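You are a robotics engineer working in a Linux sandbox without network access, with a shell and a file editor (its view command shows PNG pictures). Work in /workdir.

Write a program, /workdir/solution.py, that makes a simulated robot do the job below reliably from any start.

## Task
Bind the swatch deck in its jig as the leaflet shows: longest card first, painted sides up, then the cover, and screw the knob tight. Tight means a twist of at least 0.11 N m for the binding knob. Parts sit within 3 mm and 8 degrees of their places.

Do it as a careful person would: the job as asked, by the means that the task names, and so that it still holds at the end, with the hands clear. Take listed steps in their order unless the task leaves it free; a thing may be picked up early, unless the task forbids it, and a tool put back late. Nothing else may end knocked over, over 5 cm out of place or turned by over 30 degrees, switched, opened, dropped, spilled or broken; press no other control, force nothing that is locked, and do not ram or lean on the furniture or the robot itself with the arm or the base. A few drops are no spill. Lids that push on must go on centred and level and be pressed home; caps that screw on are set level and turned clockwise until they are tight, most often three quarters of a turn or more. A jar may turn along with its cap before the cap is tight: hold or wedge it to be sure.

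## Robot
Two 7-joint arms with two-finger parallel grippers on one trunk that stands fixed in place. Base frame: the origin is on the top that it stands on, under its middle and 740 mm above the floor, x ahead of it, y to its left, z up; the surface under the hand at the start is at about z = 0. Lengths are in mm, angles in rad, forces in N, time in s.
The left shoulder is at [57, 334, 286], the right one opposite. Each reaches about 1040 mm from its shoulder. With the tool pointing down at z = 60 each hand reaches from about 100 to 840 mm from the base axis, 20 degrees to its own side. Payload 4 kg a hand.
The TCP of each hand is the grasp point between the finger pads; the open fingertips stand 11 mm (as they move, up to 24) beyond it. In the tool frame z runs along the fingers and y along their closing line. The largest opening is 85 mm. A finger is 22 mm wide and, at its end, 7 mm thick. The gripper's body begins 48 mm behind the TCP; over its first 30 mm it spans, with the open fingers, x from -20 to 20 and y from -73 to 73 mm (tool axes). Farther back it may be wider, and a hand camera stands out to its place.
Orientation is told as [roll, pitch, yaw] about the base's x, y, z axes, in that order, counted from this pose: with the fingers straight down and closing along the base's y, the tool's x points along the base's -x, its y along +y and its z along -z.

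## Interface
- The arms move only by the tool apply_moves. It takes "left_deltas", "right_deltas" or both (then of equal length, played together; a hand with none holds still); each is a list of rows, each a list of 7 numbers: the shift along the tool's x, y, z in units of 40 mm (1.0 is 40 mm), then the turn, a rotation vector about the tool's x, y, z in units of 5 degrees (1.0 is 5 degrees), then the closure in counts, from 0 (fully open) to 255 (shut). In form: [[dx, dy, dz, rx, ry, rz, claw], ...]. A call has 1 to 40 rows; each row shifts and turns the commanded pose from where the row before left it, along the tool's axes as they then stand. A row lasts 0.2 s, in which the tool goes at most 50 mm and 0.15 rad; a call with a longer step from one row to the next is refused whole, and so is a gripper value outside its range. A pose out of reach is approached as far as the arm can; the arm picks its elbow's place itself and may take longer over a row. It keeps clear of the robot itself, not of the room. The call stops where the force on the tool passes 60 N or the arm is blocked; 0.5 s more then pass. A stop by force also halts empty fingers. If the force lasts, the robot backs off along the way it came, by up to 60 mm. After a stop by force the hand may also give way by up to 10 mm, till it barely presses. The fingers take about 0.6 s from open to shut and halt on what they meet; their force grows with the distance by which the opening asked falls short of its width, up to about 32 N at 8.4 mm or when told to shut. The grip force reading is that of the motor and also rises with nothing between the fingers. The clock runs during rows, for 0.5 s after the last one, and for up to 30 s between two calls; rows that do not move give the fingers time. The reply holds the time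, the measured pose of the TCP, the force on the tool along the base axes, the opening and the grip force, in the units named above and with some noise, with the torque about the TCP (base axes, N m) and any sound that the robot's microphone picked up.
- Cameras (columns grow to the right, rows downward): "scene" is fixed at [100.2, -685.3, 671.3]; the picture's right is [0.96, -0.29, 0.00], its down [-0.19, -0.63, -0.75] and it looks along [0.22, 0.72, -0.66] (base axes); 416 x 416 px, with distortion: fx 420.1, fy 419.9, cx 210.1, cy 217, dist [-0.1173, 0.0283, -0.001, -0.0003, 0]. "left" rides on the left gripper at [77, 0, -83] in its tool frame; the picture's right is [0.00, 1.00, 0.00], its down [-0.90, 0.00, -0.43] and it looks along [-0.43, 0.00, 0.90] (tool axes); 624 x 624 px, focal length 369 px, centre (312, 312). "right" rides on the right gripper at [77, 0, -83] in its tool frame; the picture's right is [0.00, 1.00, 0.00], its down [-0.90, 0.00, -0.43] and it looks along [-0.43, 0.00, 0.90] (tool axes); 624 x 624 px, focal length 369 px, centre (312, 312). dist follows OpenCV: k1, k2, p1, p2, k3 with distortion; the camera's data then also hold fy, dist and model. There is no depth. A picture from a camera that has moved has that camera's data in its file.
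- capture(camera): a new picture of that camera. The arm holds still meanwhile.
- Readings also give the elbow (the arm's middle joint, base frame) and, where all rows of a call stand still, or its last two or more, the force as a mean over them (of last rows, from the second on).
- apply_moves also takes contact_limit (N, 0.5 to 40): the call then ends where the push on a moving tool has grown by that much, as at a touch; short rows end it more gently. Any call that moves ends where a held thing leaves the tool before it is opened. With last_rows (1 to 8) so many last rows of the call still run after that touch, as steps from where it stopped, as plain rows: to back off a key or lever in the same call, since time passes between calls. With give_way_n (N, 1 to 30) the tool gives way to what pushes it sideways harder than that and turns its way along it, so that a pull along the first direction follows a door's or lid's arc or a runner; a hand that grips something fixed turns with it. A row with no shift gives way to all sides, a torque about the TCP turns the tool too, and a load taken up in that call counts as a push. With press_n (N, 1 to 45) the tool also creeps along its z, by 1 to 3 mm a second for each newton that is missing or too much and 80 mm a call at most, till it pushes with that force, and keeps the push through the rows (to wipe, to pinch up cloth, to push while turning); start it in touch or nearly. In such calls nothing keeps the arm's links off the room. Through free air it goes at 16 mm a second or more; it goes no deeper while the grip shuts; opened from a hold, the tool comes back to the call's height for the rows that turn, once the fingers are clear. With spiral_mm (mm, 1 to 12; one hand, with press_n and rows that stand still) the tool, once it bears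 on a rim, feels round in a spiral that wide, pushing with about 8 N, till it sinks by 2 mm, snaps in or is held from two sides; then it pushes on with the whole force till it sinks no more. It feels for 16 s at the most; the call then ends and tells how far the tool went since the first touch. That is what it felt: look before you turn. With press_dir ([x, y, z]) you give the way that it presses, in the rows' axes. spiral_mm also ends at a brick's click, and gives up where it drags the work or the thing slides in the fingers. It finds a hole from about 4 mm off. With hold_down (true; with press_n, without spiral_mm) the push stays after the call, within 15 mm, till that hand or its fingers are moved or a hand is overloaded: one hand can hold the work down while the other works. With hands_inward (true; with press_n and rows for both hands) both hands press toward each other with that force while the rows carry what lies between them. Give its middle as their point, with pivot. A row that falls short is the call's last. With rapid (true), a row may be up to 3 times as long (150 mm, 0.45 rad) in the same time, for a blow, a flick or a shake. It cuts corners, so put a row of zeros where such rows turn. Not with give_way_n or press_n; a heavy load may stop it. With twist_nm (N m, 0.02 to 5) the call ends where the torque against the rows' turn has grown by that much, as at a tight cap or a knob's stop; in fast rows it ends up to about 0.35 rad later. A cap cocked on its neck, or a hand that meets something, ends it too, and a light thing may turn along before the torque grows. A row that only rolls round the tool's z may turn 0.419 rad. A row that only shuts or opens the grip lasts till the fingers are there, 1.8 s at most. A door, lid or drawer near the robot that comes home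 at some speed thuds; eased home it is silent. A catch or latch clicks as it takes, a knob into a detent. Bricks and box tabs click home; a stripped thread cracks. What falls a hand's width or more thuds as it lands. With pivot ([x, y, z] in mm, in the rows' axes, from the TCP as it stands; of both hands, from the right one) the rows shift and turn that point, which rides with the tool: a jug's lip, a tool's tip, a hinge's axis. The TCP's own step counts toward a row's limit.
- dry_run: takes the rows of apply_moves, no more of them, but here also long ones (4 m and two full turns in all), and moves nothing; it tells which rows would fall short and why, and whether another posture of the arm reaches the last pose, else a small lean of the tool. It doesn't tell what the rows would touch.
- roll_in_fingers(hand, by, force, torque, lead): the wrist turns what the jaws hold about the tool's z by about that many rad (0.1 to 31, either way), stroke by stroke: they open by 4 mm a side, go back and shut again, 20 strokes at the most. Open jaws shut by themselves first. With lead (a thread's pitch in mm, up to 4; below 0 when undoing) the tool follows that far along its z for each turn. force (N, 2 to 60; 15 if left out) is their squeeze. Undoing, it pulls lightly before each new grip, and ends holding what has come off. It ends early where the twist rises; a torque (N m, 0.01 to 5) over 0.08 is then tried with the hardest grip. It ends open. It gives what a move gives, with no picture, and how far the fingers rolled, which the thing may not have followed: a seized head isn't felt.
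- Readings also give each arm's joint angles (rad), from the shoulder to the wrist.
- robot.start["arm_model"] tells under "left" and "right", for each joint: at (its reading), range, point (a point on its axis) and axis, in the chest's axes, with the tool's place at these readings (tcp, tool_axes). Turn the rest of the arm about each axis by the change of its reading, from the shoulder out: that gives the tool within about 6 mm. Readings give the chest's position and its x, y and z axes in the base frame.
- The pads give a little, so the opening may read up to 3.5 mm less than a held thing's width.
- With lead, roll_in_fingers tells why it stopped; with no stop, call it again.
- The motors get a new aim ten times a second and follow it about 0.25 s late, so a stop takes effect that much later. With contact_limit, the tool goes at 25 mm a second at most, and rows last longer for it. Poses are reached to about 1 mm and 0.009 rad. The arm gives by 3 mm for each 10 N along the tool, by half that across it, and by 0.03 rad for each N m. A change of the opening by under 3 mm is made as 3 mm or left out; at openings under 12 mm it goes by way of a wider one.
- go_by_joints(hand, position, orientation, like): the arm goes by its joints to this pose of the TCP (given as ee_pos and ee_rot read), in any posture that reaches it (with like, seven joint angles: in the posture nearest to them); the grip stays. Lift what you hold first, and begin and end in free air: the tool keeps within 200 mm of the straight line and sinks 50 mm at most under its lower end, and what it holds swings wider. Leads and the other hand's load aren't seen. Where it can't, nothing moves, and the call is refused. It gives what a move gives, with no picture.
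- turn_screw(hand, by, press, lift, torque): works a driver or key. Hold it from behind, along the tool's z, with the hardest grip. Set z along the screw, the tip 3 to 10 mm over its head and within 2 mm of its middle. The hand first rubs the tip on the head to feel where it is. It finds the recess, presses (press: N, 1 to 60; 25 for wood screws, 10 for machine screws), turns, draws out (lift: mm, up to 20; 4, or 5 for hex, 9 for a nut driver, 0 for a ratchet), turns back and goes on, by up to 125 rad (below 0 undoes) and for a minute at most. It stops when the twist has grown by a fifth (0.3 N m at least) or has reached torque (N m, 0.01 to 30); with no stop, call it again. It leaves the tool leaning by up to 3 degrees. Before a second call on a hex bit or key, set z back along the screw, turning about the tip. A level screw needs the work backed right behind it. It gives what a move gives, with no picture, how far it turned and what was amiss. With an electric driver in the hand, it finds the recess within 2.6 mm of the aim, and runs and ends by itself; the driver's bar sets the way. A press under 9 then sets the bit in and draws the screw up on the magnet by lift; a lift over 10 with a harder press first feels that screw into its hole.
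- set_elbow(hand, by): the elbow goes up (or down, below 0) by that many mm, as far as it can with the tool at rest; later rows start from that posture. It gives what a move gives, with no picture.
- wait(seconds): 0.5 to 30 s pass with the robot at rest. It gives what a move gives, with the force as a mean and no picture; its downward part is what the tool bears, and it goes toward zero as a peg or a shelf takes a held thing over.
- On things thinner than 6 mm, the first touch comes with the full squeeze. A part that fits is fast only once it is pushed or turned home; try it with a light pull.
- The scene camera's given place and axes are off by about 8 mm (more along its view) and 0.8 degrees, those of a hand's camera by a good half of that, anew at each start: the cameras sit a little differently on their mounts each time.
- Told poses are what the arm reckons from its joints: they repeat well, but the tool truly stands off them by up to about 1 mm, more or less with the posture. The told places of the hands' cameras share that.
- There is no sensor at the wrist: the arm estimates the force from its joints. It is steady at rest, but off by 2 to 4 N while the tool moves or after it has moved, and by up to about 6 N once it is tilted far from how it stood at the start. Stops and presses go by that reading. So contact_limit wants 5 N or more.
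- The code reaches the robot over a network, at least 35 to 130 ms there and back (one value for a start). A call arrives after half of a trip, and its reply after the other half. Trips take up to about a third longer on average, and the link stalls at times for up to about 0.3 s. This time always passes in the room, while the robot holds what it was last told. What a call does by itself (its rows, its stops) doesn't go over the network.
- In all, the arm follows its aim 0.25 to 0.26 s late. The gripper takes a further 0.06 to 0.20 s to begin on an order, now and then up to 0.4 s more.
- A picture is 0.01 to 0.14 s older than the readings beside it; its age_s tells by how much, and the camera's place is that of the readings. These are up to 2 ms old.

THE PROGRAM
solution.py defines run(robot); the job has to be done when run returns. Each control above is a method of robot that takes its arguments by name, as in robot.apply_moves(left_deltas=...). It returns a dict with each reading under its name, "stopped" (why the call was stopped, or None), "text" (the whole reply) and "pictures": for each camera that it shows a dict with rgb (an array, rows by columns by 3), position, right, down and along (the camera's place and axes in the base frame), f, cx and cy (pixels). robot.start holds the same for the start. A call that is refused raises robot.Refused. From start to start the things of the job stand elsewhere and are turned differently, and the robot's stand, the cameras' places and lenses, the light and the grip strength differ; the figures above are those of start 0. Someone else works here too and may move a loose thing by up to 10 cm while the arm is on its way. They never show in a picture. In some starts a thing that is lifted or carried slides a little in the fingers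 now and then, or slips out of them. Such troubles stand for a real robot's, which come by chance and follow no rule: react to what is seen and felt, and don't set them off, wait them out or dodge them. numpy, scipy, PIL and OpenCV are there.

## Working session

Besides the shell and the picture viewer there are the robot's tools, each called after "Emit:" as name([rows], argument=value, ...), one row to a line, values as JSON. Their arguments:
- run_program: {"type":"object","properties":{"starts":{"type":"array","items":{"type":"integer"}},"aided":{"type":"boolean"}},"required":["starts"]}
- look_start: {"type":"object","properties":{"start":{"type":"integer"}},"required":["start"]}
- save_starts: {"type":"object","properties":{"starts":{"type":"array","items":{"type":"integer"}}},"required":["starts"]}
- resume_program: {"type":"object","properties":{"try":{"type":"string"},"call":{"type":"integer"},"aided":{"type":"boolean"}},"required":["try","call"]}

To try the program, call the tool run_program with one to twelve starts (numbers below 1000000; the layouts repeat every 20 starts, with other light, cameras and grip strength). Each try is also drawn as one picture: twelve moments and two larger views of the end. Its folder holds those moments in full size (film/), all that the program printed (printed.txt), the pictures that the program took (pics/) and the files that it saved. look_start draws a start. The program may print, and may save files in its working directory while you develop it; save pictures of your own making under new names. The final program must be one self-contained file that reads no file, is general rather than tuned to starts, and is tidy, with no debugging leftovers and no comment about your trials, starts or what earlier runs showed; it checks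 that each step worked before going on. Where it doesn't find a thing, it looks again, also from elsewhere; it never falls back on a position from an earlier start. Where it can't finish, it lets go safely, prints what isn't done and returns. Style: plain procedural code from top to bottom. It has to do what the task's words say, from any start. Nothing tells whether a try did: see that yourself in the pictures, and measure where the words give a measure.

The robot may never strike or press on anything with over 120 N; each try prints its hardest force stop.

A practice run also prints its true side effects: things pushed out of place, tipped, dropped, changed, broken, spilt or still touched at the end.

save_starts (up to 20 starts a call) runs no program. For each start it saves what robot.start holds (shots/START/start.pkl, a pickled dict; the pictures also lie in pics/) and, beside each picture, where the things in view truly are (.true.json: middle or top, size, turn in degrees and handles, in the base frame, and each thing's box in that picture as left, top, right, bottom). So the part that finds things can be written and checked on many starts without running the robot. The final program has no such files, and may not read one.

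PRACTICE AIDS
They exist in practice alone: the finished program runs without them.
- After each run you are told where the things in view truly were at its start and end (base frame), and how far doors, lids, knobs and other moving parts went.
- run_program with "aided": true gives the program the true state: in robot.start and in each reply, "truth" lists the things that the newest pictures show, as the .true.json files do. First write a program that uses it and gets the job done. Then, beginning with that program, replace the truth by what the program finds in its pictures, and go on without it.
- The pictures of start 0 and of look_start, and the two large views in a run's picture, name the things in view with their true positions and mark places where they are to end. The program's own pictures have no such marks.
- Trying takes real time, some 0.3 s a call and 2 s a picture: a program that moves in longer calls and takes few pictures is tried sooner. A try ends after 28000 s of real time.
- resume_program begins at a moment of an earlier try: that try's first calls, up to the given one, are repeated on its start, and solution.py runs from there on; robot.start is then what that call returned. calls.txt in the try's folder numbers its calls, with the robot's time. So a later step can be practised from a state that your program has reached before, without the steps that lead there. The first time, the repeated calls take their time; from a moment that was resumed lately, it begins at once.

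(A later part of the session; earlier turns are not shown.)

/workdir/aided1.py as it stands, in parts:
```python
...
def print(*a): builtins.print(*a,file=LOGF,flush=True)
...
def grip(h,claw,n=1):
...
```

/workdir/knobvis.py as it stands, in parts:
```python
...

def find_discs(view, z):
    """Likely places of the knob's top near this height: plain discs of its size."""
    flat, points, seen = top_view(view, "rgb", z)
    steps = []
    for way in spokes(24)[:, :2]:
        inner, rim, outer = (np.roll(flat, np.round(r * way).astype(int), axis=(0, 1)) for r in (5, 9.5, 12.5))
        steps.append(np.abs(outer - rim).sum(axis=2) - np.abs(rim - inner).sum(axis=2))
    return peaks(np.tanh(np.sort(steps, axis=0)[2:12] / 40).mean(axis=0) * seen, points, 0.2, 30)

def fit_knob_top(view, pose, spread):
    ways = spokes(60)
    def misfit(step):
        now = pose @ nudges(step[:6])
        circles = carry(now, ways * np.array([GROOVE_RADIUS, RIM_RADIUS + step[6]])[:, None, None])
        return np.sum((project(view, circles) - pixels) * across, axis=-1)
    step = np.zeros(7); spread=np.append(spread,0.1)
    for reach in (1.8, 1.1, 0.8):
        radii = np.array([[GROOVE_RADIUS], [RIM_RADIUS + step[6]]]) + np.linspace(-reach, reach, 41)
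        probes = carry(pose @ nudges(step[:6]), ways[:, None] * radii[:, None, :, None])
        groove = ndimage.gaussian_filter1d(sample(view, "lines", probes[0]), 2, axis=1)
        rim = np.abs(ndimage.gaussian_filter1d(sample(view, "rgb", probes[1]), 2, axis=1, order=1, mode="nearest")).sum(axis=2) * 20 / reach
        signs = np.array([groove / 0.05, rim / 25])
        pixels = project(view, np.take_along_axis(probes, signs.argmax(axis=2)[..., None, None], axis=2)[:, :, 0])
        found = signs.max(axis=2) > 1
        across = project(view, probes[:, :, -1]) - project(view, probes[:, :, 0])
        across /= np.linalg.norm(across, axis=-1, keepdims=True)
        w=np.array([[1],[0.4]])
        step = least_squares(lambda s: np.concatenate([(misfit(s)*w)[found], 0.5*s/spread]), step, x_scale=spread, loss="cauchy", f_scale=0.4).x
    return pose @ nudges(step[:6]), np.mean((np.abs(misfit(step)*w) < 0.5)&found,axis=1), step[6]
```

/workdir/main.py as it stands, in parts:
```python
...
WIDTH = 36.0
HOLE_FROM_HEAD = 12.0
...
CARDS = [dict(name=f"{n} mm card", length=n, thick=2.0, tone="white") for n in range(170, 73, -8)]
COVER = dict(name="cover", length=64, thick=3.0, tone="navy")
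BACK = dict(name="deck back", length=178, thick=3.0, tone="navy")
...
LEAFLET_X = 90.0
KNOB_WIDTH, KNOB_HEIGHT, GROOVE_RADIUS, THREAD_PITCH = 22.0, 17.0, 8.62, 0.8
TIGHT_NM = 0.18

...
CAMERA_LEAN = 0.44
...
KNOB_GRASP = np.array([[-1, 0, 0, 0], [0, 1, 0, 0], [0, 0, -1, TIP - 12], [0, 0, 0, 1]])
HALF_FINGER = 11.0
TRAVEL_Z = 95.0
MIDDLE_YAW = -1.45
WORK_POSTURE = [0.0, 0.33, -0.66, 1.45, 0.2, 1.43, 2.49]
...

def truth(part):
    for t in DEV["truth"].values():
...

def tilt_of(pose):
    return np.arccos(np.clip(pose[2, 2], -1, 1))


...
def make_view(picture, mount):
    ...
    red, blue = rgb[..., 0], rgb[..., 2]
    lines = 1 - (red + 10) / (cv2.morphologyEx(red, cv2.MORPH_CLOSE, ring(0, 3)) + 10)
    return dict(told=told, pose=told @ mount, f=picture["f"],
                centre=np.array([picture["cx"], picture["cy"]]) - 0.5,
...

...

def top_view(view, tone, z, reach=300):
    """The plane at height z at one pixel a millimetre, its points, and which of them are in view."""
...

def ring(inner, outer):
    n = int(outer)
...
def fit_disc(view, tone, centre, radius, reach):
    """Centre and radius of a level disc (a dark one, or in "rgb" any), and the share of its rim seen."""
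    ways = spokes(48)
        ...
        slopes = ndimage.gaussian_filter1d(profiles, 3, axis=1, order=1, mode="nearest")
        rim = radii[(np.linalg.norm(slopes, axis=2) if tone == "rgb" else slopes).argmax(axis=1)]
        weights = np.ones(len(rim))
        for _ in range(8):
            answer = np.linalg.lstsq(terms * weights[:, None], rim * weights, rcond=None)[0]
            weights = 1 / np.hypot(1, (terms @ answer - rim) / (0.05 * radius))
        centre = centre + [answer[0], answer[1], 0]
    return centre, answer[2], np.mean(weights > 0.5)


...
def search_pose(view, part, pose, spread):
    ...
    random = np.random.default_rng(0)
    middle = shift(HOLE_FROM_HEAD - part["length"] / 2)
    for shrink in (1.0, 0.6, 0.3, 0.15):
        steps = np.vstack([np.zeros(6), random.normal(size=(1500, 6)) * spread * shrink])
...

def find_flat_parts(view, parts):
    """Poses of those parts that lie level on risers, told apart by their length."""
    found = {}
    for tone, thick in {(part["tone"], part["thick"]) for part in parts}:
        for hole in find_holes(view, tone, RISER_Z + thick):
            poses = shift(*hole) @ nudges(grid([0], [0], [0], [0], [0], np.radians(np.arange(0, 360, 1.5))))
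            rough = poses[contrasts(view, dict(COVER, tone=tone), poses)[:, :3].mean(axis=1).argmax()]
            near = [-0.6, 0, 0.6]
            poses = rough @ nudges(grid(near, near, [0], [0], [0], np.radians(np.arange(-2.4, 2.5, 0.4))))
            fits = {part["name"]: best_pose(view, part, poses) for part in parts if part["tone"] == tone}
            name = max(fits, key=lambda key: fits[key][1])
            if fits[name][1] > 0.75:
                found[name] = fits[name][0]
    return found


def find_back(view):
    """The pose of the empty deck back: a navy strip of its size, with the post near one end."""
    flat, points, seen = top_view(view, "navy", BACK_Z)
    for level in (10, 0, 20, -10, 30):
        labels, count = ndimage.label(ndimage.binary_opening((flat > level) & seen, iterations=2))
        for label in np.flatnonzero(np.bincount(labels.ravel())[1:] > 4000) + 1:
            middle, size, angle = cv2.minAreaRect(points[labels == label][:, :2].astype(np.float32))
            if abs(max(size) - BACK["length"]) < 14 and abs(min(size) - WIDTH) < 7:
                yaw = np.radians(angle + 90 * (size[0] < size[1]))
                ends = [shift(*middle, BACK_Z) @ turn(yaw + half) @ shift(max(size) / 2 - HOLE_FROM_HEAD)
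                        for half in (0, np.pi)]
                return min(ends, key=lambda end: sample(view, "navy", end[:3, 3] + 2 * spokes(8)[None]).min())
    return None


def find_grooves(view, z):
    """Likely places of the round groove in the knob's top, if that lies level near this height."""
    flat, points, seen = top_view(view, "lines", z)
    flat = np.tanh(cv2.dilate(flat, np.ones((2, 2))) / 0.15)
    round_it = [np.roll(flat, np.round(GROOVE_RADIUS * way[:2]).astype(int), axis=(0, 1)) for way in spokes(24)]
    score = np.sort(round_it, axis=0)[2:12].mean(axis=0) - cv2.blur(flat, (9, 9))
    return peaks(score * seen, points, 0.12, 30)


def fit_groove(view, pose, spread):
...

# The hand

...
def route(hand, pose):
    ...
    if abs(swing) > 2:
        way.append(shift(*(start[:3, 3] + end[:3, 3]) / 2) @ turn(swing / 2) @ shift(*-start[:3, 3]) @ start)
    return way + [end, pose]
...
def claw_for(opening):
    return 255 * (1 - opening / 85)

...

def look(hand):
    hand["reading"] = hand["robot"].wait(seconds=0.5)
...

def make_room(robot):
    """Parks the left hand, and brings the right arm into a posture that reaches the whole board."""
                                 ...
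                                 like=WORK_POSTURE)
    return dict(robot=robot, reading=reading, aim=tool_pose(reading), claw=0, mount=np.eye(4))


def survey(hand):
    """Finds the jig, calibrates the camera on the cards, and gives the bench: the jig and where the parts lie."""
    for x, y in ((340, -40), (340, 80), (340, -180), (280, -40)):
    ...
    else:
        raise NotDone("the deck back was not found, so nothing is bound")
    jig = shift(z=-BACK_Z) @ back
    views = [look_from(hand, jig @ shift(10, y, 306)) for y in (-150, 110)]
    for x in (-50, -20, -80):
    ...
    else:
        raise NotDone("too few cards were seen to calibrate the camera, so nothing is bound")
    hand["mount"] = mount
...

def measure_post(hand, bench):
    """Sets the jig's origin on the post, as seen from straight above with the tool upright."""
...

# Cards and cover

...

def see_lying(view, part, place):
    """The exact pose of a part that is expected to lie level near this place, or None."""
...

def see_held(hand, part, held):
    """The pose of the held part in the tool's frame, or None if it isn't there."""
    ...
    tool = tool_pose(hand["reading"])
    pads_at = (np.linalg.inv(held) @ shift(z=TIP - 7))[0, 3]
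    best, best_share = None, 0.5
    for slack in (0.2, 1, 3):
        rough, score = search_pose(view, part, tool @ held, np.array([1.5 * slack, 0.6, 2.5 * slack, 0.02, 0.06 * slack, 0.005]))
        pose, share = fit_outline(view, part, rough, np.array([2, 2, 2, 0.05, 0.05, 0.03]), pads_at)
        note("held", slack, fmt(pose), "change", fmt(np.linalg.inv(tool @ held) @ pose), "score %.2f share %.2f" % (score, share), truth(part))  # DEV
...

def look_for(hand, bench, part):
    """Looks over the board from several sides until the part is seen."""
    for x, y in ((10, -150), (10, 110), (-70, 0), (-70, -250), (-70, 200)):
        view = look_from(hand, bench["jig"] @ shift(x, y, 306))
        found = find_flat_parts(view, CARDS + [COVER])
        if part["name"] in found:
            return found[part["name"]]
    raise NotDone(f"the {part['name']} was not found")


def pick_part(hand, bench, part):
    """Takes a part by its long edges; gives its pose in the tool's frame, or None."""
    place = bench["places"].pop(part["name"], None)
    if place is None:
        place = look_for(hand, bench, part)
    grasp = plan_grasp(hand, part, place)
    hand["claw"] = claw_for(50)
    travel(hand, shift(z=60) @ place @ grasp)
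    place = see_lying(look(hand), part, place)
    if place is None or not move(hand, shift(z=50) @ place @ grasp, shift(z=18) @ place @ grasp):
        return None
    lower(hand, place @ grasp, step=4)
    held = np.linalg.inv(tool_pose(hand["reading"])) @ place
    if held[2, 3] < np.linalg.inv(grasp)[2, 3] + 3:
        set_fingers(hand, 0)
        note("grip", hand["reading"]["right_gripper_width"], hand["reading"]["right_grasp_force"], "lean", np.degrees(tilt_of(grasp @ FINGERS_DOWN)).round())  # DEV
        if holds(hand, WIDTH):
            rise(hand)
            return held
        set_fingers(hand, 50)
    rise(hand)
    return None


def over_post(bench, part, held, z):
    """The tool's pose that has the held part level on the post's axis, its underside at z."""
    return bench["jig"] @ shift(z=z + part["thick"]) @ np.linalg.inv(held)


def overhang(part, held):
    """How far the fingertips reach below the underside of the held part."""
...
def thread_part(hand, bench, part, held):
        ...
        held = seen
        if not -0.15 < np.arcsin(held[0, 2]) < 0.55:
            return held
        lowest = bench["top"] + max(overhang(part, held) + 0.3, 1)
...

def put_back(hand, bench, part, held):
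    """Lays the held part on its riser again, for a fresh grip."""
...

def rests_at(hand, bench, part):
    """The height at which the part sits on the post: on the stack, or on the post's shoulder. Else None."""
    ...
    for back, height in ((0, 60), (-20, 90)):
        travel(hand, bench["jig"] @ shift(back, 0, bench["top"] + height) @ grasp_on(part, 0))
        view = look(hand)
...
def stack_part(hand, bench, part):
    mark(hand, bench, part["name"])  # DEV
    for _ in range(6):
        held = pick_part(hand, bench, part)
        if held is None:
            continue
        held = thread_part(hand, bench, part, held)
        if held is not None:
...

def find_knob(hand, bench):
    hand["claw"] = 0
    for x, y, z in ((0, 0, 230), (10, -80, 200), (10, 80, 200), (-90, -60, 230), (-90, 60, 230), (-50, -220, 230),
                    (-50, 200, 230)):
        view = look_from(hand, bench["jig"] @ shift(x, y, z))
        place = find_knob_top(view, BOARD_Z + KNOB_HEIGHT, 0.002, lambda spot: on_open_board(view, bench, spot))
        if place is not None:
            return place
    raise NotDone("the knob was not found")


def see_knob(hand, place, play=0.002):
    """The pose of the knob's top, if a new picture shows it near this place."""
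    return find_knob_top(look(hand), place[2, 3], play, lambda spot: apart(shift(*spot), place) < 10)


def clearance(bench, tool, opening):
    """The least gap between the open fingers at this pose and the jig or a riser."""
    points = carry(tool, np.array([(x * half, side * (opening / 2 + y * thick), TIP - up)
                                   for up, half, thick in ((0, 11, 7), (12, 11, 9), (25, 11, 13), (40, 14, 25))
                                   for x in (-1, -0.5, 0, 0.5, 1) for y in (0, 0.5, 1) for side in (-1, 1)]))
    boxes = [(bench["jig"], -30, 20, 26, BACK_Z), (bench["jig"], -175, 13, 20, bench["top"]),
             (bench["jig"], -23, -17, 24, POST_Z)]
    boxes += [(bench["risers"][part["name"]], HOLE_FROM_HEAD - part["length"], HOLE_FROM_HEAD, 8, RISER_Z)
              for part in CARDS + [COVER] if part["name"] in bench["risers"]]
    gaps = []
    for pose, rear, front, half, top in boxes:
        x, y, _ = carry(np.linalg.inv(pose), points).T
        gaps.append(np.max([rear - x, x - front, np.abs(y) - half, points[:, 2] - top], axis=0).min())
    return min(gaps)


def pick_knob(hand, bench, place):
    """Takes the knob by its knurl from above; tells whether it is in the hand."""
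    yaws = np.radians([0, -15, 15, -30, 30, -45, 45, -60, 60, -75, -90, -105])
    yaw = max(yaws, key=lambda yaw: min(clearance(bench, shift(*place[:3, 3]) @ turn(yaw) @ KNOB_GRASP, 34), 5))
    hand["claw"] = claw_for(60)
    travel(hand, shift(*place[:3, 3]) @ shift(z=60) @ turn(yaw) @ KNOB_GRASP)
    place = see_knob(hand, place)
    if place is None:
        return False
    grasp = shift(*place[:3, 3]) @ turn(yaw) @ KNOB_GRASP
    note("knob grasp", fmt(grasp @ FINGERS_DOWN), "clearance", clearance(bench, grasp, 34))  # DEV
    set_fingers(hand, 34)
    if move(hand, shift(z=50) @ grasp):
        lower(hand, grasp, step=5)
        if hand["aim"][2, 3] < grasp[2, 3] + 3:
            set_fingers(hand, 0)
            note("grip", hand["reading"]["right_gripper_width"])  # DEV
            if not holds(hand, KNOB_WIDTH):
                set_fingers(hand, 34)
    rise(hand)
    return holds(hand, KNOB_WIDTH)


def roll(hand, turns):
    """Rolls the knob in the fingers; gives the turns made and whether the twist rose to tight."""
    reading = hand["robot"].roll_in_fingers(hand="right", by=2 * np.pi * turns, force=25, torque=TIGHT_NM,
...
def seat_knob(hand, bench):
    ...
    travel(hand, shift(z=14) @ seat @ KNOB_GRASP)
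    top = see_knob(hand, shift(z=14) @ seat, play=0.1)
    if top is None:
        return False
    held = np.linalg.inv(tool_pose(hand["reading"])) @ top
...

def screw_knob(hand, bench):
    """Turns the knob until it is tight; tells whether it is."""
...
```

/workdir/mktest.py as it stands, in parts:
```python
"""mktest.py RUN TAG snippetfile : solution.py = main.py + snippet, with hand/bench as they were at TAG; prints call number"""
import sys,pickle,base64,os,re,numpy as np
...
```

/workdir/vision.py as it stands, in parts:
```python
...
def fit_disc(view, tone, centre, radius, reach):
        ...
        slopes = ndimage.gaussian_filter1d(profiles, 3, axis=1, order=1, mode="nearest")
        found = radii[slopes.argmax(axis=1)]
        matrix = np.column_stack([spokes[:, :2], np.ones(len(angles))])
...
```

```bash
cd /workdir
cat > edit1.py <<'E'
import re
s=open('main.py').read()
def rep(a,b):
    global s
    assert s.count(a)==1,(s.count(a),a)
    s=s.replace(a,b)
def between(a,b,new):
    global s
    i=s.index(a); j=s.index(b,i); s=s[:i]+new+s[j:]

rep('''KNOB_WIDTH, KNOB_HEIGHT, GROOVE_RADIUS, THREAD_PITCH = 22.0, 17.0, 8.62, 0.8
''','''KNOB_WIDTH, KNOB_HEIGHT, THREAD_PITCH = 22.0, 17.0, 0.8
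GROOVE_RADIUS, RIM_RADIUS = 8.62, 10.9
''')
rep('''HALF_FINGER = 11.0
''','''HALF_FINGER = 11.0
LEANS = np.radians([0, 8, 14, 20, 28])
''')
rep('''def tilt_of(pose):''','''def place_of(pose):
    return shift(*pose[:3, 3])


def middle_of(part):
    return shift(HOLE_FROM_HEAD - part["length"] / 2)


def tilt_of(pose):''')
rep('''    lines = 1 - (red + 10) / (cv2.morphologyEx(red, cv2.MORPH_CLOSE, ring(0, 3)) + 10)
''','''    lines = 1 - ((rgb + 30) / (cv2.morphologyEx(rgb, cv2.MORPH_CLOSE, ring(0, 3)) + 30)).min(axis=2)
''')
between('def top_view','def ring','''def top_view(view, tone, z, yaw=0.0, pitch=1):
    """The plane at height z at one pixel for `pitch` millimetres, its points, and which of them are in view."""
    x, y = np.mgrid[-300:300:pitch, -300:300:pitch]
    points = carry(shift(*on_plane(view, view["centre"] - [0, 60], z)) @ turn(yaw), np.stack([x, y, 0 * x], axis=-1))
    seen = (np.abs(project(view, points) - view["centre"]) < view["centre"] - 2).all(axis=-1)
    return sample(view, tone, points), points, seen


''')
rep('''    """Centre and radius of a level disc (a dark one, or in "rgb" any), and the share of its rim seen."""''',
    '''    """Centre and radius of a dark level disc, and the share of its rim that agrees."""''')
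rep('''radii[(np.linalg.norm(slopes, axis=2) if tone == "rgb" else slopes).argmax(axis=1)]''','radii[slopes.argmax(axis=1)]')
rep('''    middle = shift(HOLE_FROM_HEAD - part["length"] / 2)
    for shrink''','''    middle = middle_of(part)
    for shrink''')
between('def find_flat_parts','def find_back','''def find_flat_parts(view, parts):
    """Part, pose and score of all that lie level on risers, told apart by their length."""
    found = []
    for tone, thick in {(part["tone"], part["thick"]) for part in parts}:
        for hole in find_holes(view, tone, RISER_Z + thick):
            poses = shift(*hole) @ nudges(grid([0], [0], [0], [0], [0], np.radians(np.arange(0, 360, 1.5))))
            rough = poses[contrasts(view, dict(COVER, tone=tone), poses)[:, :3].mean(axis=1).argmax()]
            near = [-0.6, 0, 0.6]
            poses = rough @ nudges(grid(near, near, [0], [0], [0], np.radians(np.arange(-2.4, 2.5, 0.4))))
            fits = [(part, *best_pose(view, part, poses)) for part in parts if part["tone"] == tone]
            found.append(max(fits, key=lambda fit: fit[2]))
    return [fit for fit in found if fit[2] > 0.75]


def face_points(part):
    x, y = np.mgrid[HOLE_FROM_HEAD - part["length"] + 1:HOLE_FROM_HEAD:2, 1 - WIDTH / 2:WIDTH / 2:2]
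    return np.stack([x, y, 0 * x], axis=-1)


def face_at(view, part, pose):
    """The colours where the part's face would be at this pose."""
    return sample(view, "rgb", carry(pose, face_points(part)))


def find_face(views, part):
    """The level pose, at any heading and height, that looks most like the part's face."""
    best, best_match = None, -1
    for view in views:
        for z, yaw in grid([12, 30, 48], np.radians(np.arange(0, 360, 6))):
            flat, points, _ = top_view(view, "rgb", z, yaw, pitch=2)
            _, match, _, (column, row) = cv2.minMaxLoc(cv2.matchTemplate(flat, part["face"], cv2.TM_CCORR_NORMED))
            if match > best_match:
                best, best_match = shift(*points[row, column]) @ turn(yaw) @ shift(*-face_points(part)[0, 0]), match
    return best


def fit_face(views, part, pose):
    """The pose near this one at which the face matches all views best, and the share of it that agrees."""
    def moved(step):
        return pose @ middle_of(part) @ nudges((step - 1) * [10, 10, 15, 0.3, 0.2, 0.2]) @ np.linalg.inv(middle_of(part))

    def misfit(step):
        faces = [cv2.GaussianBlur(face_at(view, part, moved(step)), (0, 0), blur) for view in views]
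        return np.concatenate([(face * wanted.mean() / face.mean() - wanted).ravel() for face in faces] + [30 * (step - 1)])

    step = np.ones(6)
    for blur in (2, 1, 0.5):
        wanted = cv2.GaussianBlur(part["face"], (0, 0), blur)
        step = least_squares(misfit, step, diff_step=0.02, loss="cauchy", f_scale=15, max_nfev=25).x
    return moved(step), np.mean(np.abs(misfit(step)[:-6]).reshape(-1, 3).max(axis=1) < 30)


''')
between('def find_grooves','# The hand','''def find_discs(view, z):
    """Likely places of the knob's top near this height: plain discs of its size."""
    flat, points, seen = top_view(view, "rgb", z)
    steps = []
    for way in spokes(24)[:, :2]:
        inner, rim, outer = (np.roll(flat, np.round((RIM_RADIUS + out) * way).astype(int), axis=(0, 1))
                             for out in (-6, -1.4, 1.6))
        steps.append(np.abs(outer - rim).sum(axis=2) - np.abs(rim - inner).sum(axis=2))
    return peaks(np.tanh(np.sort(steps, axis=0)[2:12] / 40).mean(axis=0) * seen, points, 0.2, 30)


def fit_knob_top(view, pose, spread):
    """The pose of the knob's top that fits its groove and its rim best, and the share of them that agrees."""
    ways = spokes(60)
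    circles = ways * np.array([GROOVE_RADIUS, RIM_RADIUS])[:, None, None]

    def misfit(step):
        gaps = np.sum((project(view, carry(pose @ nudges(step), circles)) - pixels) * across, axis=-1)
        return np.concatenate([(gaps * [[1], [0.4]])[found], 0.5 * step / spread])

    step = np.zeros(6)
    for reach in (1.5, 1.0, 0.8):
        probes = carry(pose @ nudges(step), circles[:, :, None] + ways[:, None] * np.linspace(-reach, reach, 41)[:, None])
        groove = ndimage.gaussian_filter1d(sample(view, "lines", probes[0]), 2, axis=1)
        slopes = ndimage.gaussian_filter1d(sample(view, "rgb", probes[1]), 2, axis=1, order=1, mode="nearest")
        signs = np.array([20 * groove, 0.8 * np.abs(slopes).sum(axis=2) / reach])
        pixels = project(view, np.take_along_axis(probes, signs.argmax(axis=2)[..., None, None], axis=2)[:, :, 0])
        found = signs.max(axis=2) > 1
        across = project(view, probes[:, :, -1]) - project(view, probes[:, :, 0])
        across /= np.linalg.norm(across, axis=-1, keepdims=True)
        step = least_squares(misfit, step, x_scale=spread, loss="cauchy", f_scale=0.4).x
    return pose @ nudges(step), np.sum(np.abs(misfit(step)[:-6]) < 0.5) / found.size


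def find_knob_top(view, z, play, wanted):
    """The pose of the knob's top near this height at a wanted spot, tilted by about `play`, or None."""
    best, best_share = None, 0.62
    for spot in filter(wanted, find_discs(view, z)):
        pose, share = fit_knob_top(view, shift(*spot), np.array([3, 3, 3, play, play, 0.01]))
        marks = sample(view, "lines", carry(pose, spokes(16)[:, None] * np.linspace(1, 6.5, 4)[:, None])).mean()
        if share > 0.5: note("disc", fmt(pose), "share %.2f marks %.3f" % (share, marks), truth(None))  # DEV
        if share > best_share and marks < 0.045 and abs(pose[2, 3] - z) < 10:
            best, best_share = pose, share
    return best


''')
rep('''way.append(shift(*(start[:3, 3] + end[:3, 3]) / 2) @ turn(swing / 2) @ shift(*-start[:3, 3]) @ start)''',
    '''way.append(place_of((start + end) / 2) @ turn(swing / 2) @ np.linalg.inv(place_of(start)) @ start)''')
rep('''    return 255 * (1 - opening / 85)''','''    return 255 * max(0, 1 - opening / 85)''')
rep('''def look(hand):''','''def lay_down(hand, pose):
    """Lowers what the hand holds to a pose of the tool, or till it touches, and lets go."""
    if travel(hand, shift(z=20) @ pose):
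        lower(hand, pose)
    set_fingers(hand, hand["reading"]["right_gripper_width"] + 10)
    rise(hand)


def look(hand):''')
rep('''claw=0, mount=np.eye(4))''','''claw=0, mount=np.eye(4), gripped_at=None)''')
rep('''def survey(hand):
    """Finds the jig, calibrates the camera on the cards, and gives the bench: the jig and where the parts lie."""''',
'''def note_parts(parts, views):
    """Notes, for each part that is seen for the first time, its riser, its place on it and its face."""
    sightings = [(*fit, view) for view in views for fit in find_flat_parts(view, parts)]
    for part, pose, _, view in sorted(sightings, key=lambda sighting: -sighting[2]):
        if part["riser"] is None:
            part.update(riser=pose, place=pose, face=face_at(view, part, pose))


def survey(hand, parts):
    """Finds the jig and the parts, and calibrates the camera on the cards; gives the state of the bench."""''')
rep('"the deck back was not found, so nothing is bound"','"the deck back was not found"')
rep('"too few cards were seen to calibrate the camera, so nothing is bound"','"too few cards were seen to calibrate the camera"')
between('''    jig = shift(z=-BACK_Z) @ back
    places = {}''','def measure_post','''    note_parts(parts, [overview] + views[:2])
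    note("jig", fmt(back), "found", sum(part["riser"] is not None for part in parts))  # DEV
    return dict(jig=shift(z=-BACK_Z) @ back, parts=parts, top=BACK_Z, top_part=BACK)


''')
between('# Cards and cover','def see_lying','''def clearance(bench, tool, opening):
    """The least gap between the fingers at this pose and the board or what is on it. They may just touch tops."""
    points = carry(tool, np.array([(x * half, side * (opening / 2 + y * thick), TIP - up)
                                   for up, half, thick in ((0, 11, 7), (6, 11, 8), (12, 11, 9), (25, 11, 13), (40, 14, 25))
                                   for x in (-1, -0.5, 0, 0.5, 1) for y in (0, 0.5, 1) for side in (-1, 1)]))
    boxes = [(bench["jig"], *box) for box in ((-212, 75, 310, BOARD_Z), (-30, 20, 26, BACK_Z),
                                              (-175, 13, 20, bench["top"]), (-23, -17, 24, POST_Z))]
    for part in bench["parts"]:
        tail = HOLE_FROM_HEAD - part["length"]
        if part["riser"] is not None:
            boxes.append((part["riser"], tail + 8, HOLE_FROM_HEAD - 8, 8, RISER_Z))
        if part["place"] is not None:
            boxes.append((part["place"], tail, HOLE_FROM_HEAD, WIDTH / 2, RISER_Z + part["thick"]))
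    gaps = []
    for pose, rear, front, half, top in boxes:
        x, y, _ = carry(np.linalg.inv(pose), points).T
        gaps.append(np.max([rear - x, x - front, np.abs(y) - half, points[:, 2] + 2 - top], axis=0).min())
    return min(gaps)


# Cards and cover

def finger_pose(lean):
    """The leaning tool's pose over the middle of its fingertips, with their lowest corners at z = 0."""
    return shift(z=HALF_FINGER * np.sin(lean)) @ turn(lean=lean) @ FINGERS_DOWN @ shift(z=-TIP)


def grasp_on(part, lean, depth):
    """The tool's pose in the part's frame for a grip by the long edges: at the middle, but clear of the jig's pins."""
    return shift(-max(part["length"] / 2 - HOLE_FROM_HEAD, 38 + 6 * np.tan(lean)), 0, -depth) @ finger_pose(lean)


def plan_grasp(hand, bench, part, place):
    """The best grasp that the arm reaches and that leaves the fingers room, or None.

    A part with no space under it can only be pinched with the corners of leaning fingertips."""
    for depth, leans in ((10 - part["thick"], LEANS), (5.5, LEANS), (part["thick"] + 1.5, LEANS[3:])):
        for aside in np.array([0, -1, 1, -2, 2, -3, 3]) * 600 / part["length"]:
            for lean in leans:
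                grasp = shift(aside) @ grasp_on(part, lean, depth)
                free = min(clearance(bench, place @ grasp, opening) for opening in (WIDTH, WIDTH + 7)) > 0
                if free and reachable(hand, *route(hand, place @ grasp)):
                    note("grasp depth %.1f aside %.1f lean %.0f" % (depth, aside, np.degrees(lean)))  # DEV
                    return grasp
    return None


''')
between('def look_for','def over_post','''def look_for(hand, bench, part):
    """Looks over the board until the part is found, and measures from two sides how it lies."""
    hand["claw"] = 0
    for spots in ([(10, -150), (10, 110)], [(-70, -250), (-70, 0), (-70, 200)], [(10, -250), (10, -20), (10, 200)]):
        views = [look_from(hand, bench["jig"] @ shift(x, y, 306)) for x, y in spots]
        if part["face"] is None:
            note_parts(bench["parts"], views)
        if part["face"] is not None:
            rough = find_face(views, part)
            x, y, _ = (np.linalg.inv(bench["jig"]) @ rough @ middle_of(part))[:3, 3]
            views = [look_from(hand, bench["jig"] @ shift(min(x + 25, 10), y + side, 210)) for side in (-50, 50)]
            pose, share = fit_face(views, part, rough)
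            note("LOST found", fmt(rough @ middle_of(part)), "->", fmt(pose @ middle_of(part) @ shift(z=-part["thick"] / 2)), "share %.2f" % share, truth(part))  # DEV
            if share > 0.7:
                return pose
    raise NotDone(f"the {part['name']} was not found")


def push_onto_riser(hand, bench, part, place):
    """Pushes a part that leans on a riser up onto it, with one finger against its low edge."""
    low = -np.sign(place[2, 1])
    middle = place @ middle_of(part)
    edge = shift(*(middle @ shift(y=low * WIDTH / 2))[:2, 3], BOARD_Z) @ turn(yaw_of(place))
    risers = [other["riser"] for other in bench["parts"] if other["riser"] is not None]
    across = min(((np.linalg.inv(riser) @ middle)[1, 3] for riser in risers), key=abs)
    starts = [edge @ shift(aside, -24.5 * low, -2.5) @ finger_pose(lean) for aside in (0, -10, 10) for lean in LEANS]
    starts = (start for start in starts if clearance(bench, shift(z=3) @ start, 55) > 0)
    start = next((start for start in starts if reachable(hand, *route(hand, start))), None)
    note("SHOVE across %.1f" % across, "tilt %.1f" % np.degrees(tilt_of(place)), start is not None)  # DEV
    if start is None or abs(place[2, 1]) < 0.1 or abs(across) > 35:
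        return
    hand["claw"] = claw_for(55)
    if travel(hand, shift(z=25) @ start):
        lower(hand, start)
        note("touch", fmt(hand["aim"]), "wanted %.1f" % start[2, 3], hand["reading"]["right_wrist_force"], hand["reading"]["right_ee_pos"])  # DEV
        move(hand, shift(*-low * (abs(across) + 3.5) * edge[:3, 1]) @ hand["aim"], step=3, contact_limit=10)
        note("pushed", fmt(hand["aim"]), hand["reading"]["right_wrist_force"])  # DEV
        move(hand, shift(*low * 2 * edge[:3, 1]) @ shift(z=3) @ hand["aim"])
    rise(hand)


def pick_part(hand, bench, part):
    """Takes a part by its long edges; gives its pose in the tool's frame, or None."""
    on_riser = part["place"] is not None
    place = part["place"] if on_riser else look_for(hand, bench, part)
    part["place"] = None
    grasp = plan_grasp(hand, bench, part, place)
    if grasp is None:
        push_onto_riser(hand, bench, part, place)
        return None
    hand["claw"] = claw_for(50)
    travel(hand, shift(z=60) @ place @ grasp)
    if on_riser:
        place = see_lying(look(hand), part, place)
    hand["claw"] = claw_for(WIDTH + 7)
    if place is None or not move(hand, shift(z=50) @ place @ grasp, shift(z=18) @ place @ grasp):
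        return None
    lower(hand, place @ grasp, step=4)
    held = np.linalg.inv(tool_pose(hand["reading"])) @ place
    if held[2, 3] < np.linalg.inv(grasp)[2, 3] + 3.5:
        set_fingers(hand, 0)
        note("grip", hand["reading"]["right_gripper_width"], hand["reading"]["right_grasp_force"], "short by %.1f" % (held[2, 3] - np.linalg.inv(grasp)[2, 3]))  # DEV
        if holds(hand, WIDTH):
            hand["gripped_at"] = hand["aim"]
            rise(hand)
            return held
        move(hand, shift(z=5) @ hand["aim"])
    rise(hand)
    return None


''')
rep('''        if not -0.15 < np.arcsin(held[0, 2]) < 0.55:
''','''        if not -0.15 < np.arcsin(held[0, 2]) < 0.55 or pads_along(held) > -35:
''')
rep('''    pads_at = (np.linalg.inv(held) @ shift(z=TIP - 7))[0, 3]
''','')
rep('''np.array([2, 2, 2, 0.05, 0.05, 0.03]), pads_at)''','''np.array([2, 2, 2, 0.05, 0.05, 0.03]), pads_along(held))''')
rep('''def see_held(''','''def pads_along(held):
    """Where along the held part the pads are."""
    return (np.linalg.inv(held) @ shift(z=TIP - 7))[0, 3]


def see_held(''')
between('def put_back','def rests_at','''def put_back(hand, part, held):
    """Lays the held part on its riser again, for a fresh grip."""
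    note("PUT BACK")  # DEV
    above = max(0.5, overhang(part, held) + BOARD_Z + 1 - RISER_Z)
    lay_down(hand, part["riser"] @ shift(z=above) @ np.linalg.inv(held))
    part["place"] = part["riser"]


''')
rep('grasp_on(part, 0))','grasp_on(part, 0, 8))')
rep('put_back(hand, bench, part, held)','put_back(hand, part, held)')
rep('''    for _ in range(6):
        held = pick_part(hand, bench, part)
        if held is None:
            continue
''','''    for _ in range(8):
        held = pick_part(hand, bench, part)
        if held is None:
            continue
        inject(hand, part, over_post(bench, part, held, POST_Z + 16))  # DEV
''')
between('def find_knob(hand','def see_knob','''def find_knob(hand, bench):
    hand["claw"] = 0
    for x, y, yaw in ((0, 0, 0), (40, 40, -90), (10, -80, 0), (10, 80, 0), (-90, -60, 0), (-90, 60, 0), (40, -80, -90),
                      (-50, -220, 0), (-50, 200, 0)):
        view = look_from(hand, bench["jig"] @ shift(x, y, 230) @ turn(np.radians(yaw)))
        place = find_knob_top(view, BOARD_Z + KNOB_HEIGHT, 0.002, lambda spot: on_open_board(view, bench, spot))
        if place is not None:
            return place_of(place)
    raise NotDone("the knob was not found")


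''')
i=s.rindex('def clearance'); j=s.index('def pick_knob'); s=s[:i]+s[j:]
between('def pick_knob','def roll','''def pick_knob(hand, bench, place):
    """Takes the knob by its knurl from above; tells whether it is in the hand."""
    grasps = [turn(yaw) @ KNOB_GRASP for yaw in np.radians([0, -15, 15, -30, 30, -45, 45, -60, 60, -75, -90, -105])]
    grasp = max(grasps, key=lambda grasp: min(clearance(bench, place @ grasp, 34), 5))
    hand["claw"] = claw_for(60)
    travel(hand, shift(z=60) @ place @ grasp)
    place = see_knob(hand, place)
    if place is None:
        return False
    grasp = place_of(place) @ grasp
    note("knob grasp", fmt(grasp @ FINGERS_DOWN), "clearance", clearance(bench, grasp, 34))  # DEV
    set_fingers(hand, 34)
    if move(hand, shift(z=50) @ grasp):
        lower(hand, grasp, step=5)
        if hand["aim"][2, 3] < grasp[2, 3] + 3:
            set_fingers(hand, 0)
            hand["gripped_at"] = hand["aim"]
            note("grip", hand["reading"]["right_gripper_width"])  # DEV
            if not holds(hand, KNOB_WIDTH):
                set_fingers(hand, 34)
    rise(hand)
    return holds(hand, KNOB_WIDTH)


''')
rep('''    top = see_knob(hand, shift(z=14) @ seat, play=0.1)
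    if top is None:
''','''    top = see_knob(hand, shift(z=14) @ seat, play=0.1)
    if top is None or not holds(hand, KNOB_WIDTH):
''')
i=s.index('def screw_knob'); s=s[:i]+'''def screw_knob(hand):
    """Turns the knob until it is tight, and tells whether it is. One that binds early is taken off again."""
    turned, tight = 0, False
    while not tight and turned < 12:
        made, tight = roll(hand, 2)
        turned += max(made, 0.1)
    if tight and turned > 3:
        return roll(hand, 0.5)[1] or roll(hand, 0.5)[1]
    note("UNDO")  # DEV
    roll(hand, -min(turned + 1, 4.5))
    return False


def knob_is_home(hand, bench):
    """Whether a picture shows the knob on the post and down on the cover."""
    home = bench["jig"] @ shift(z=bench["top"] + KNOB_HEIGHT)
    for yaw in (0, -1.0, 1.0):
        travel(hand, shift(z=50) @ home @ turn(yaw) @ KNOB_GRASP)
        top = see_knob(hand, home)
        if top is not None and abs(top[2, 3] - home[2, 3]) < 2.2:
            return True
    return False


def fit_knob(hand, bench):
    mark(hand, bench, "knob")  # DEV
    for _ in range(6):
        if not pick_knob(hand, bench, find_knob(hand, bench)):
            continue
        inject(hand, None, bench["jig"] @ shift(z=POST_Z + KNOB_HEIGHT + 14) @ KNOB_GRASP)  # DEV
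        tight = seat_knob(hand, bench) and screw_knob(hand)
        if not tight and holds(hand, KNOB_WIDTH):
            lay_down(hand, hand["gripped_at"])
            measure_post(hand, bench)
            continue
        set_fingers(hand, 60)
        move(hand, shift(z=40) @ hand["aim"])
        if tight and knob_is_home(hand, bench):
            return
    raise NotDone("the knob could not be screwed on")


def bind_deck(hand, left_to_do):
    """Does the steps in their order, and strikes each off the list."""
    parts = [dict(part, riser=None, place=None, face=None) for part in CARDS + [COVER]]
    bench = survey(hand, parts)
    measure_post(hand, bench)
    for part in parts:
        stack_part(hand, bench, part)
        left_to_do.remove(part["name"])
    square_deck(hand, bench)
    measure_post(hand, bench)
    fit_knob(hand, bench)
    left_to_do.remove("knob")
    square_deck(hand, bench)
    look_from(hand, bench["jig"] @ shift(-40, 0, 220))  # DEV


def run(robot):
    hand = dict(robot=robot, reading=robot.start, aim=tool_pose(robot.start), claw=0, mount=np.eye(4), gripped_at=None)
    left_to_do = [part["name"] for part in CARDS + [COVER]] + ["knob"]
    try:
        make_room(hand)
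        bind_deck(hand, left_to_do)
        print("The deck is bound and the knob is tight.")
    except (NotDone, robot.Refused) as trouble:
        print(f"Not done: {trouble}. Not fitted: {', '.join(left_to_do) or 'nothing'}.")
        if hand["claw"] == claw_for(0) and hand["gripped_at"] is not None and not holds(hand, 0):
            lay_down(hand, hand["gripped_at"])
    move(hand, shift(z=max(0, 200 - hand["aim"][2, 3])) @ hand["aim"])
'''
between('def make_room','def note_parts','''def make_room(hand):
    """Parks the left hand, and brings the right arm into a posture that reaches the whole board."""
    robot = hand["robot"]
    parked = shift(400, 450, 320) @ FINGERS_DOWN
    robot.apply_moves(left_deltas=rows_through(tool_pose(robot.start, "left"), [parked], 0, 40))
    reading = robot.go_by_joints(hand="right", position=[374, -40, 272], orientation=[0, CAMERA_LEAN, 0],
                                 like=WORK_POSTURE)
    hand.update(reading=reading, aim=tool_pose(reading))


''')
rep('''def truth(part):''','''INJECT = 0.0
RNG = np.random.default_rng()


def inject(hand, part, target):
    name = part["name"] if part else "knob"
    if name in DEV.setdefault("dropped", set()) or RNG.random() >= INJECT or not holds(hand, WIDTH if part else KNOB_WIDTH):
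        return
    DEV["dropped"].add(name)
    rows = rows_through(hand["aim"], route(hand, target), hand["claw"], 40)
    k = int(RNG.integers(0, len(rows)))
    rows = rows[:k] + [r[:6] + [claw_for(46 if part else 32)] for r in rows[k:k + 1]]
    hand["robot"].apply_moves(right_deltas=rows)
    hand["robot"].wait(seconds=0.5)
    set_fingers(hand, 0)
    hand["aim"] = tool_pose(hand["reading"])
    note("DROP at", hand["aim"][:3, 3])


def truth(part):''')
open('main.py','w').write(s)
E
cp main.py main_v3.py; python3 edit1.py && cat > build.py <<'E'
import sys,re
s=open('main.py').read()
if sys.argv[1]=='final':
    s=re.sub(r'(?s)# DEV-BEGIN.*?# DEV-END\n+','',s)
    s=''.join(l for l in s.splitlines(True) if not l.rstrip().endswith('# DEV'))
elif len(sys.argv)>2: s=s.replace('INJECT = 0.0','INJECT = '+sys.argv[2])
compile(s,'solution.py','exec'); open('solution.py','w').write(s); print(len(s.splitlines()),'lines')
E
cat > t11.py <<'E'
from main import *
import main as M,json,pickle
from PIL import Image
L=[]
M.note=lambda *a:L.append(a)
def frompng(f):
    p=json.load(open(f[:-4]+'.json')); p['rgb']=np.array(Image.open(f).convert('RGB')); return p
ok=0;E=[]
for name,f,mount,c in pickle.load(open('knobset.pkl','rb')):
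    v=make_view(frompng(f),mount); top=c+[0,0,8.5]; L.clear()
    p=find_knob_top(v,top[2],0.1 if top[2]>80 else 0.002,lambda s:True)
    if p is None or np.linalg.norm(p[:3,3]-top)>2.6: print(name,project(v,top).round(),None if p is None else (p[:3,3]-top).round(1),[l[2] for l in L])
    else: ok+=1; E.append([*(p[:3,3]-top),np.degrees(tilt_of(p))])
print(ok,np.mean(E,0),np.std(E,0),np.max(E,0))
E
python3 t11.py; python3 build.py dev 0.4
```

```text
013_start0:66 [394. 479.] None ['share 0.52 marks 0.017']
013_start0:68 [394. 476.] None []
013_start0:70 [395. 477.] None ['share 0.57 marks 0.011']
013_start0:71 [389. 484.] None []
013_start0:72 [390. 495.] None []
013_start0:74 [393. 476.] None ['share 0.56 marks 0.016']
013_start0:75 [391. 484.] None ['share 0.51 marks 0.013']
013_start0:76 [355. 476.] None ['share 0.62 marks 0.005']
023_start30:0 [252. 235.] [ 5.6 -3.9 -0.9] ['share 0.99 marks 0.012', 'share 0.53 marks 0.127']
023_start30:1 [298. 311.] [ 5.8 -3.4 -0.2] ['share 0.98 marks 0.023']
023_start30:2 [313. 398.] [ 2.8 -0.9 -0.8] ['share 0.70 marks 0.005']
023_start30:9 [826. 415.] None []
023_start30:10 [-121.  413.] None []
023_start32:1 [484. 379.] None []
023_start32:2 [149. 379.] None []
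023_start32:5 [707. 475.] None []
023_start32:6 [-43. 476.] None []
63 [ 0.03 -0.16 -0.14  0.07] [0.82 0.66 0.71 0.17] [1.31 1.3  1.51 0.67]
1028 lines
```

```bash
cd /workdir && python3 - <<'E'
s=open('main.py').read()
def rep(a,b):
    global s
    assert s.count(a)==1,(s.count(a),a)
    s=s.replace(a,b)
rep('def find_knob_top(view, z, play, wanted):','def find_knob_top(view, z, play, wanted, least):')
rep('best, best_share = None, 0.62','best, best_share = None, least')
rep('lambda spot: on_open_board(view, bench, spot))','lambda spot: on_open_board(view, bench, spot), 0.7)')
rep('lambda spot: apart(shift(*spot), place) < 10)','lambda spot: apart(shift(*spot), place) < 10, 0.55)')
open('main.py','w').write(s)
E
python3 build.py dev 0.4
cat > rec.py <<'E'
import sys,glob,re
for r in sorted(glob.glob('runs/%s*'%sys.argv[1])):
    print('#####',r[5:],open(r+'/printed.txt').read().strip()[-200:][:110]); on=False; tag=''
    f=lambda s:[float(x) for x in re.findall(r'-?\d+\.?\d*',s)]
    for l in open(r+'/log.txt'):
        l=l.strip()
        if l.startswith('====='):
            if on: print()
            tag=l[6:].split(' t ')[0]; on=False
        elif re.match('DROP|LOST|NOT HELD|MISS|PUT|PRESS|UNDO',l) and not on: on=True; print(tag[:5]+':',end=' ')
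        if not on: continue
        if l.startswith('LOST'):
            a=f(l.split('->')[1].split('share')[0]); sh=f(l.split('share')[1])[0]; t=f(l.split('TRUE')[1]) if 'TRUE' in l else [0]*5
            print('FOUND(%.0f,%.0f,%.1f r%.0f p%.0f y%.0f sh%.2f err %.1f %.1f %.1f tilt%d)'%(*a,sh,a[0]-t[0],a[1]-t[1],a[2]-t[2],t[4]),end=' ')
        elif l.startswith('grasp'): print('G(%s,%s,%s)'%tuple('%g'%x for x in f(l)),end=' ')
        elif l.startswith('grip'): print('w%g'%f(l)[0],end=' ')
        elif l.startswith('SHOVE'): print(l.replace(' across ','(').replace(' tilt ',',')+')',end=' ')
        elif l.startswith('MOVE'): print('stop' if 'touch' in l or 'contact' in l else 'left' if 'left the' in l else 'MOVE:'+l[-25:],end=' ')
        elif re.match('DROP|NOT HELD|MISS|PUT|PRESS|UNDO|roll|seat',l): print(l.split()[0],end=' ')
    print()
E
```

```text
1028 lines
```

Emit:
run_program(starts=[33,34,35], aided=true)

```text
start 33: the program ran to its end; ended at 510 s after 378 calls; force stops 0; side effects: none; picture: runs/029_start33/film.png
truly, at the start (base frame, mm): umber swatch card middle [354.0, 127.0, 15.0], turned -90.0 degrees; sienna swatch card middle [254.0, -107.0, 15.0], turned -90.0 degrees; sap swatch card middle [362.0, -239.0, 15.0], turned -90.0 degrees; leaf swatch card middle [366.0, 259.0, 15.0], turned -90.0 degrees; viridian swatch card middle [370.0, -41.0, 15.0], turned -90.0 degrees; cerulean swatch card middle [374.0, -173.0, 15.0], turned -90.0 degrees; ultramarine swatch card middle [234.0, 193.0, 15.0], turned -90.0 degrees; violet swatch card middle [382.0, 193.0, 15.0], turned -90.0 degrees; rose swatch card middle [226.0, -173.0, 15.0], turned -90.0 degrees; alizarin swatch card middle [222.0, -41.0, 15.0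], turned -90.0 degrees; burnt orange swatch card middle [218.0, 259.0, 15.0], turned -90.0 degrees; gold swatch card middle [214.0, -239.0, 15.0], turned -90.0 degrees; lemon swatch card middle [402.0, -107.0, 15.0], turned -90.0 degrees; deck cover middle [207.0, 127.0, 16.0], turned -90.0 degrees; binding knob middle [445.0, 39.0, 15.0], turned -135.0 degrees; swatch leaflet middle [583.0, -32.0, 133.0], turned -90.0 degrees
truly, at the end (base frame, mm): umber swatch card middle [302.0, 44.0, 23.0], turned -91.0 degrees; sienna swatch card middle [306.0, 43.0, 25.0], turned -90.0 degrees; sap swatch card middle [310.0, 43.0, 27.0], turned -90.0 degrees; leaf swatch card middle [314.0, 44.0, 29.0], turned -90.0 degrees; viridian swatch card middle [318.0, 43.0, 31.0], turned -90.0 degrees; cerulean swatch card middle [323.0, 42.0, 33.0], turned -90.0 degrees; ultramarine swatch card middle [327.0, 44.0, 35.0], turned -90.0 degrees; violet swatch card middle [351.0, 98.0, 7.0], turned -90.0 degrees; rose swatch card middle [226.0, -174.0, 15.0], turned -91.0 degrees; alizarin swatch card middle [222.0, -40.0, 15.0], turned -89.0 degrees; burnt orange swatch card middle [218.0, 259.0, 15.0], turned -90.0 degrees; gold swatch card middle [214.0, -239.0, 15.0], turned -90.0 degrees; lemon swatch card middle [402.0, -107.0, 15.0], turned -90.0 degrees; deck cover middle [207.0, 127.0, 16.0], turned -90.0 degrees; binding knob middle [445.0, 39.0, 15.0], turned -135.0 degrees; deck back middle [298.0, 44.0, 37.0], turned -91.0 degrees
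Not done: the 114 mm card is not on the post. Not fitted: 114 mm card, 106 mm card, 98 mm card, 90 mm card, 82 mm card, 74 mm card, cover, knob.

start 34: the program ran to its end; ended at 449 s after 311 calls; force stops 0; side effects: none; picture: runs/029_start34/film.png
truly, at the start (base frame, mm): umber swatch card middle [354.0, 27.0, 15.0], turned -90.0 degrees; sienna swatch card middle [254.0, -207.0, 15.0], turned -90.0 degrees; sap swatch card middle [362.0, -339.0, 15.0], turned -90.0 degrees; leaf swatch card middle [366.0, 159.0, 15.0], turned -90.0 degrees; viridian swatch card middle [370.0, -141.0, 15.0], turned -90.0 degrees; cerulean swatch card middle [374.0, -273.0, 15.0], turned -90.0 degrees; ultramarine swatch card middle [234.0, 93.0, 15.0], turned -90.0 degrees; violet swatch card middle [382.0, 93.0, 15.0], turned -90.0 degrees; rose swatch card middle [226.0, -273.0, 15.0], turned -90.0 degrees; alizarin swatch card middle [222.0, -141.0, 15.0], turned -90.0 degrees; burnt orange swatch card middle [218.0, 159.0, 15.0], turned -90.0 degrees; gold swatch card middle [214.0, -339.0, 15.0], turned -90.0 degrees; lemon swatch card middle [402.0, -207.0, 15.0], turned -90.0 degrees; deck cover middle [207.0, 27.0, 16.0], turned -90.0 degrees; binding knob middle [418.0, -27.0, 15.0], turned 36.0 degrees; swatch leaflet middle [570.0, -80.0, 133.0], turned -90.0 degrees
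truly, at the end (base frame, mm): umber swatch card middle [302.0, -56.0, 23.0], turned -90.0 degrees; sienna swatch card middle [306.0, -57.0, 25.0], turned -90.0 degrees; sap swatch card middle [323.0, -125.0, 13.0], turned -90.0 degrees; leaf swatch card middle [366.0, 159.0, 15.0], turned -90.0 degrees; viridian swatch card middle [369.0, -163.0, 12.0], turned -90.0 degrees; cerulean swatch card middle [374.0, -273.0, 15.0], turned -90.0 degrees; ultramarine swatch card middle [234.0, 93.0, 15.0], turned -90.0 degrees; violet swatch card middle [382.0, 93.0, 15.0], turned -90.0 degrees; rose swatch card middle [226.0, -273.0, 15.0], turned -90.0 degrees; alizarin swatch card middle [223.0, -162.0, 12.0], turned -90.0 degrees; burnt orange swatch card middle [218.0, 159.0, 15.0], turned -90.0 degrees; gold swatch card middle [214.0, -339.0, 15.0], turned -90.0 degrees; lemon swatch card middle [402.0, -207.0, 15.0], turned -90.0 degrees; deck cover middle [207.0, 27.0, 16.0], turned -90.0 degrees; binding knob middle [418.0, -27.0, 15.0], turned 36.0 degrees; deck back middle [298.0, -56.0, 37.0], turned -90.0 degrees
Not done: the 154 mm card is not on the post. Not fitted: 154 mm card, 146 mm card, 138 mm card, 130 mm card, 122 mm card, 114 mm card, 106 mm card, 98 mm card, 90 mm card, 82 mm card, 74 mm card, cover, knob.

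start 35: the program ran to its end; ended at 612 s after 409 calls; force stops 0; side effects: none; picture: runs/029_start35/film.png
truly, at the start (base frame, mm): umber swatch card middle [354.0, 27.0, 15.0], turned -90.0 degrees; sienna swatch card middle [254.0, -207.0, 15.0], turned -90.0 degrees; sap swatch card middle [362.0, -339.0, 15.0], turned -90.0 degrees; leaf swatch card middle [366.0, 159.0, 15.0], turned -90.0 degrees; viridian swatch card middle [370.0, -141.0, 15.0], turned -90.0 degrees; cerulean swatch card middle [374.0, -273.0, 15.0], turned -90.0 degrees; ultramarine swatch card middle [234.0, 93.0, 15.0], turned -90.0 degrees; violet swatch card middle [382.0, 93.0, 15.0], turned -90.0 degrees; rose swatch card middle [226.0, -273.0, 15.0], turned -90.0 degrees; alizarin swatch card middle [222.0, -141.0, 15.0], turned -90.0 degrees; burnt orange swatch card middle [218.0, 159.0, 15.0], turned -90.0 degrees; gold swatch card middle [214.0, -339.0, 15.0], turned -90.0 degrees; lemon swatch card middle [402.0, -207.0, 15.0], turned -90.0 degrees; deck cover middle [207.0, 27.0, 16.0], turned -90.0 degrees; binding knob middle [414.0, -45.0, 15.0], turned -164.0 degrees; swatch leaflet middle [576.0, -60.0, 133.0], turned -92.0 degrees
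truly, at the end (base frame, mm): umber swatch card middle [302.0, -56.0, 23.0], turned -91.0 degrees; sienna swatch card middle [307.0, -56.0, 25.0], turned -91.0 degrees; sap swatch card middle [311.0, -56.0, 27.0], turned -90.0 degrees; leaf swatch card middle [315.0, -56.0, 29.0], turned -90.0 degrees; viridian swatch card middle [318.0, -56.0, 31.0], turned -90.0 degrees; cerulean swatch card middle [322.0, -56.0, 33.0], turned -90.0 degrees; ultramarine swatch card middle [326.0, -56.0, 35.0], turned -90.0 degrees; violet swatch card middle [330.0, -56.0, 37.0], turned -90.0 degrees; rose swatch card middle [334.0, -56.0, 39.0], turned -90.0 degrees; alizarin swatch card middle [338.0, -56.0, 41.0], turned -91.0 degrees; burnt orange swatch card middle [343.0, -56.0, 43.0], turned -91.0 degrees; gold swatch card middle [346.0, -56.0, 45.0], turned -90.0 degrees; lemon swatch card middle [350.0, -56.0, 47.0], turned -90.0 degrees; deck cover middle [355.0, -56.0, 49.0], turned -90.0 degrees; binding knob middle [376.0, -57.0, 59.0], turned 60.0 degrees; deck back middle [299.0, -56.0, 37.0], turned -90.0 degrees
The deck is bound and the knob is tight.
```

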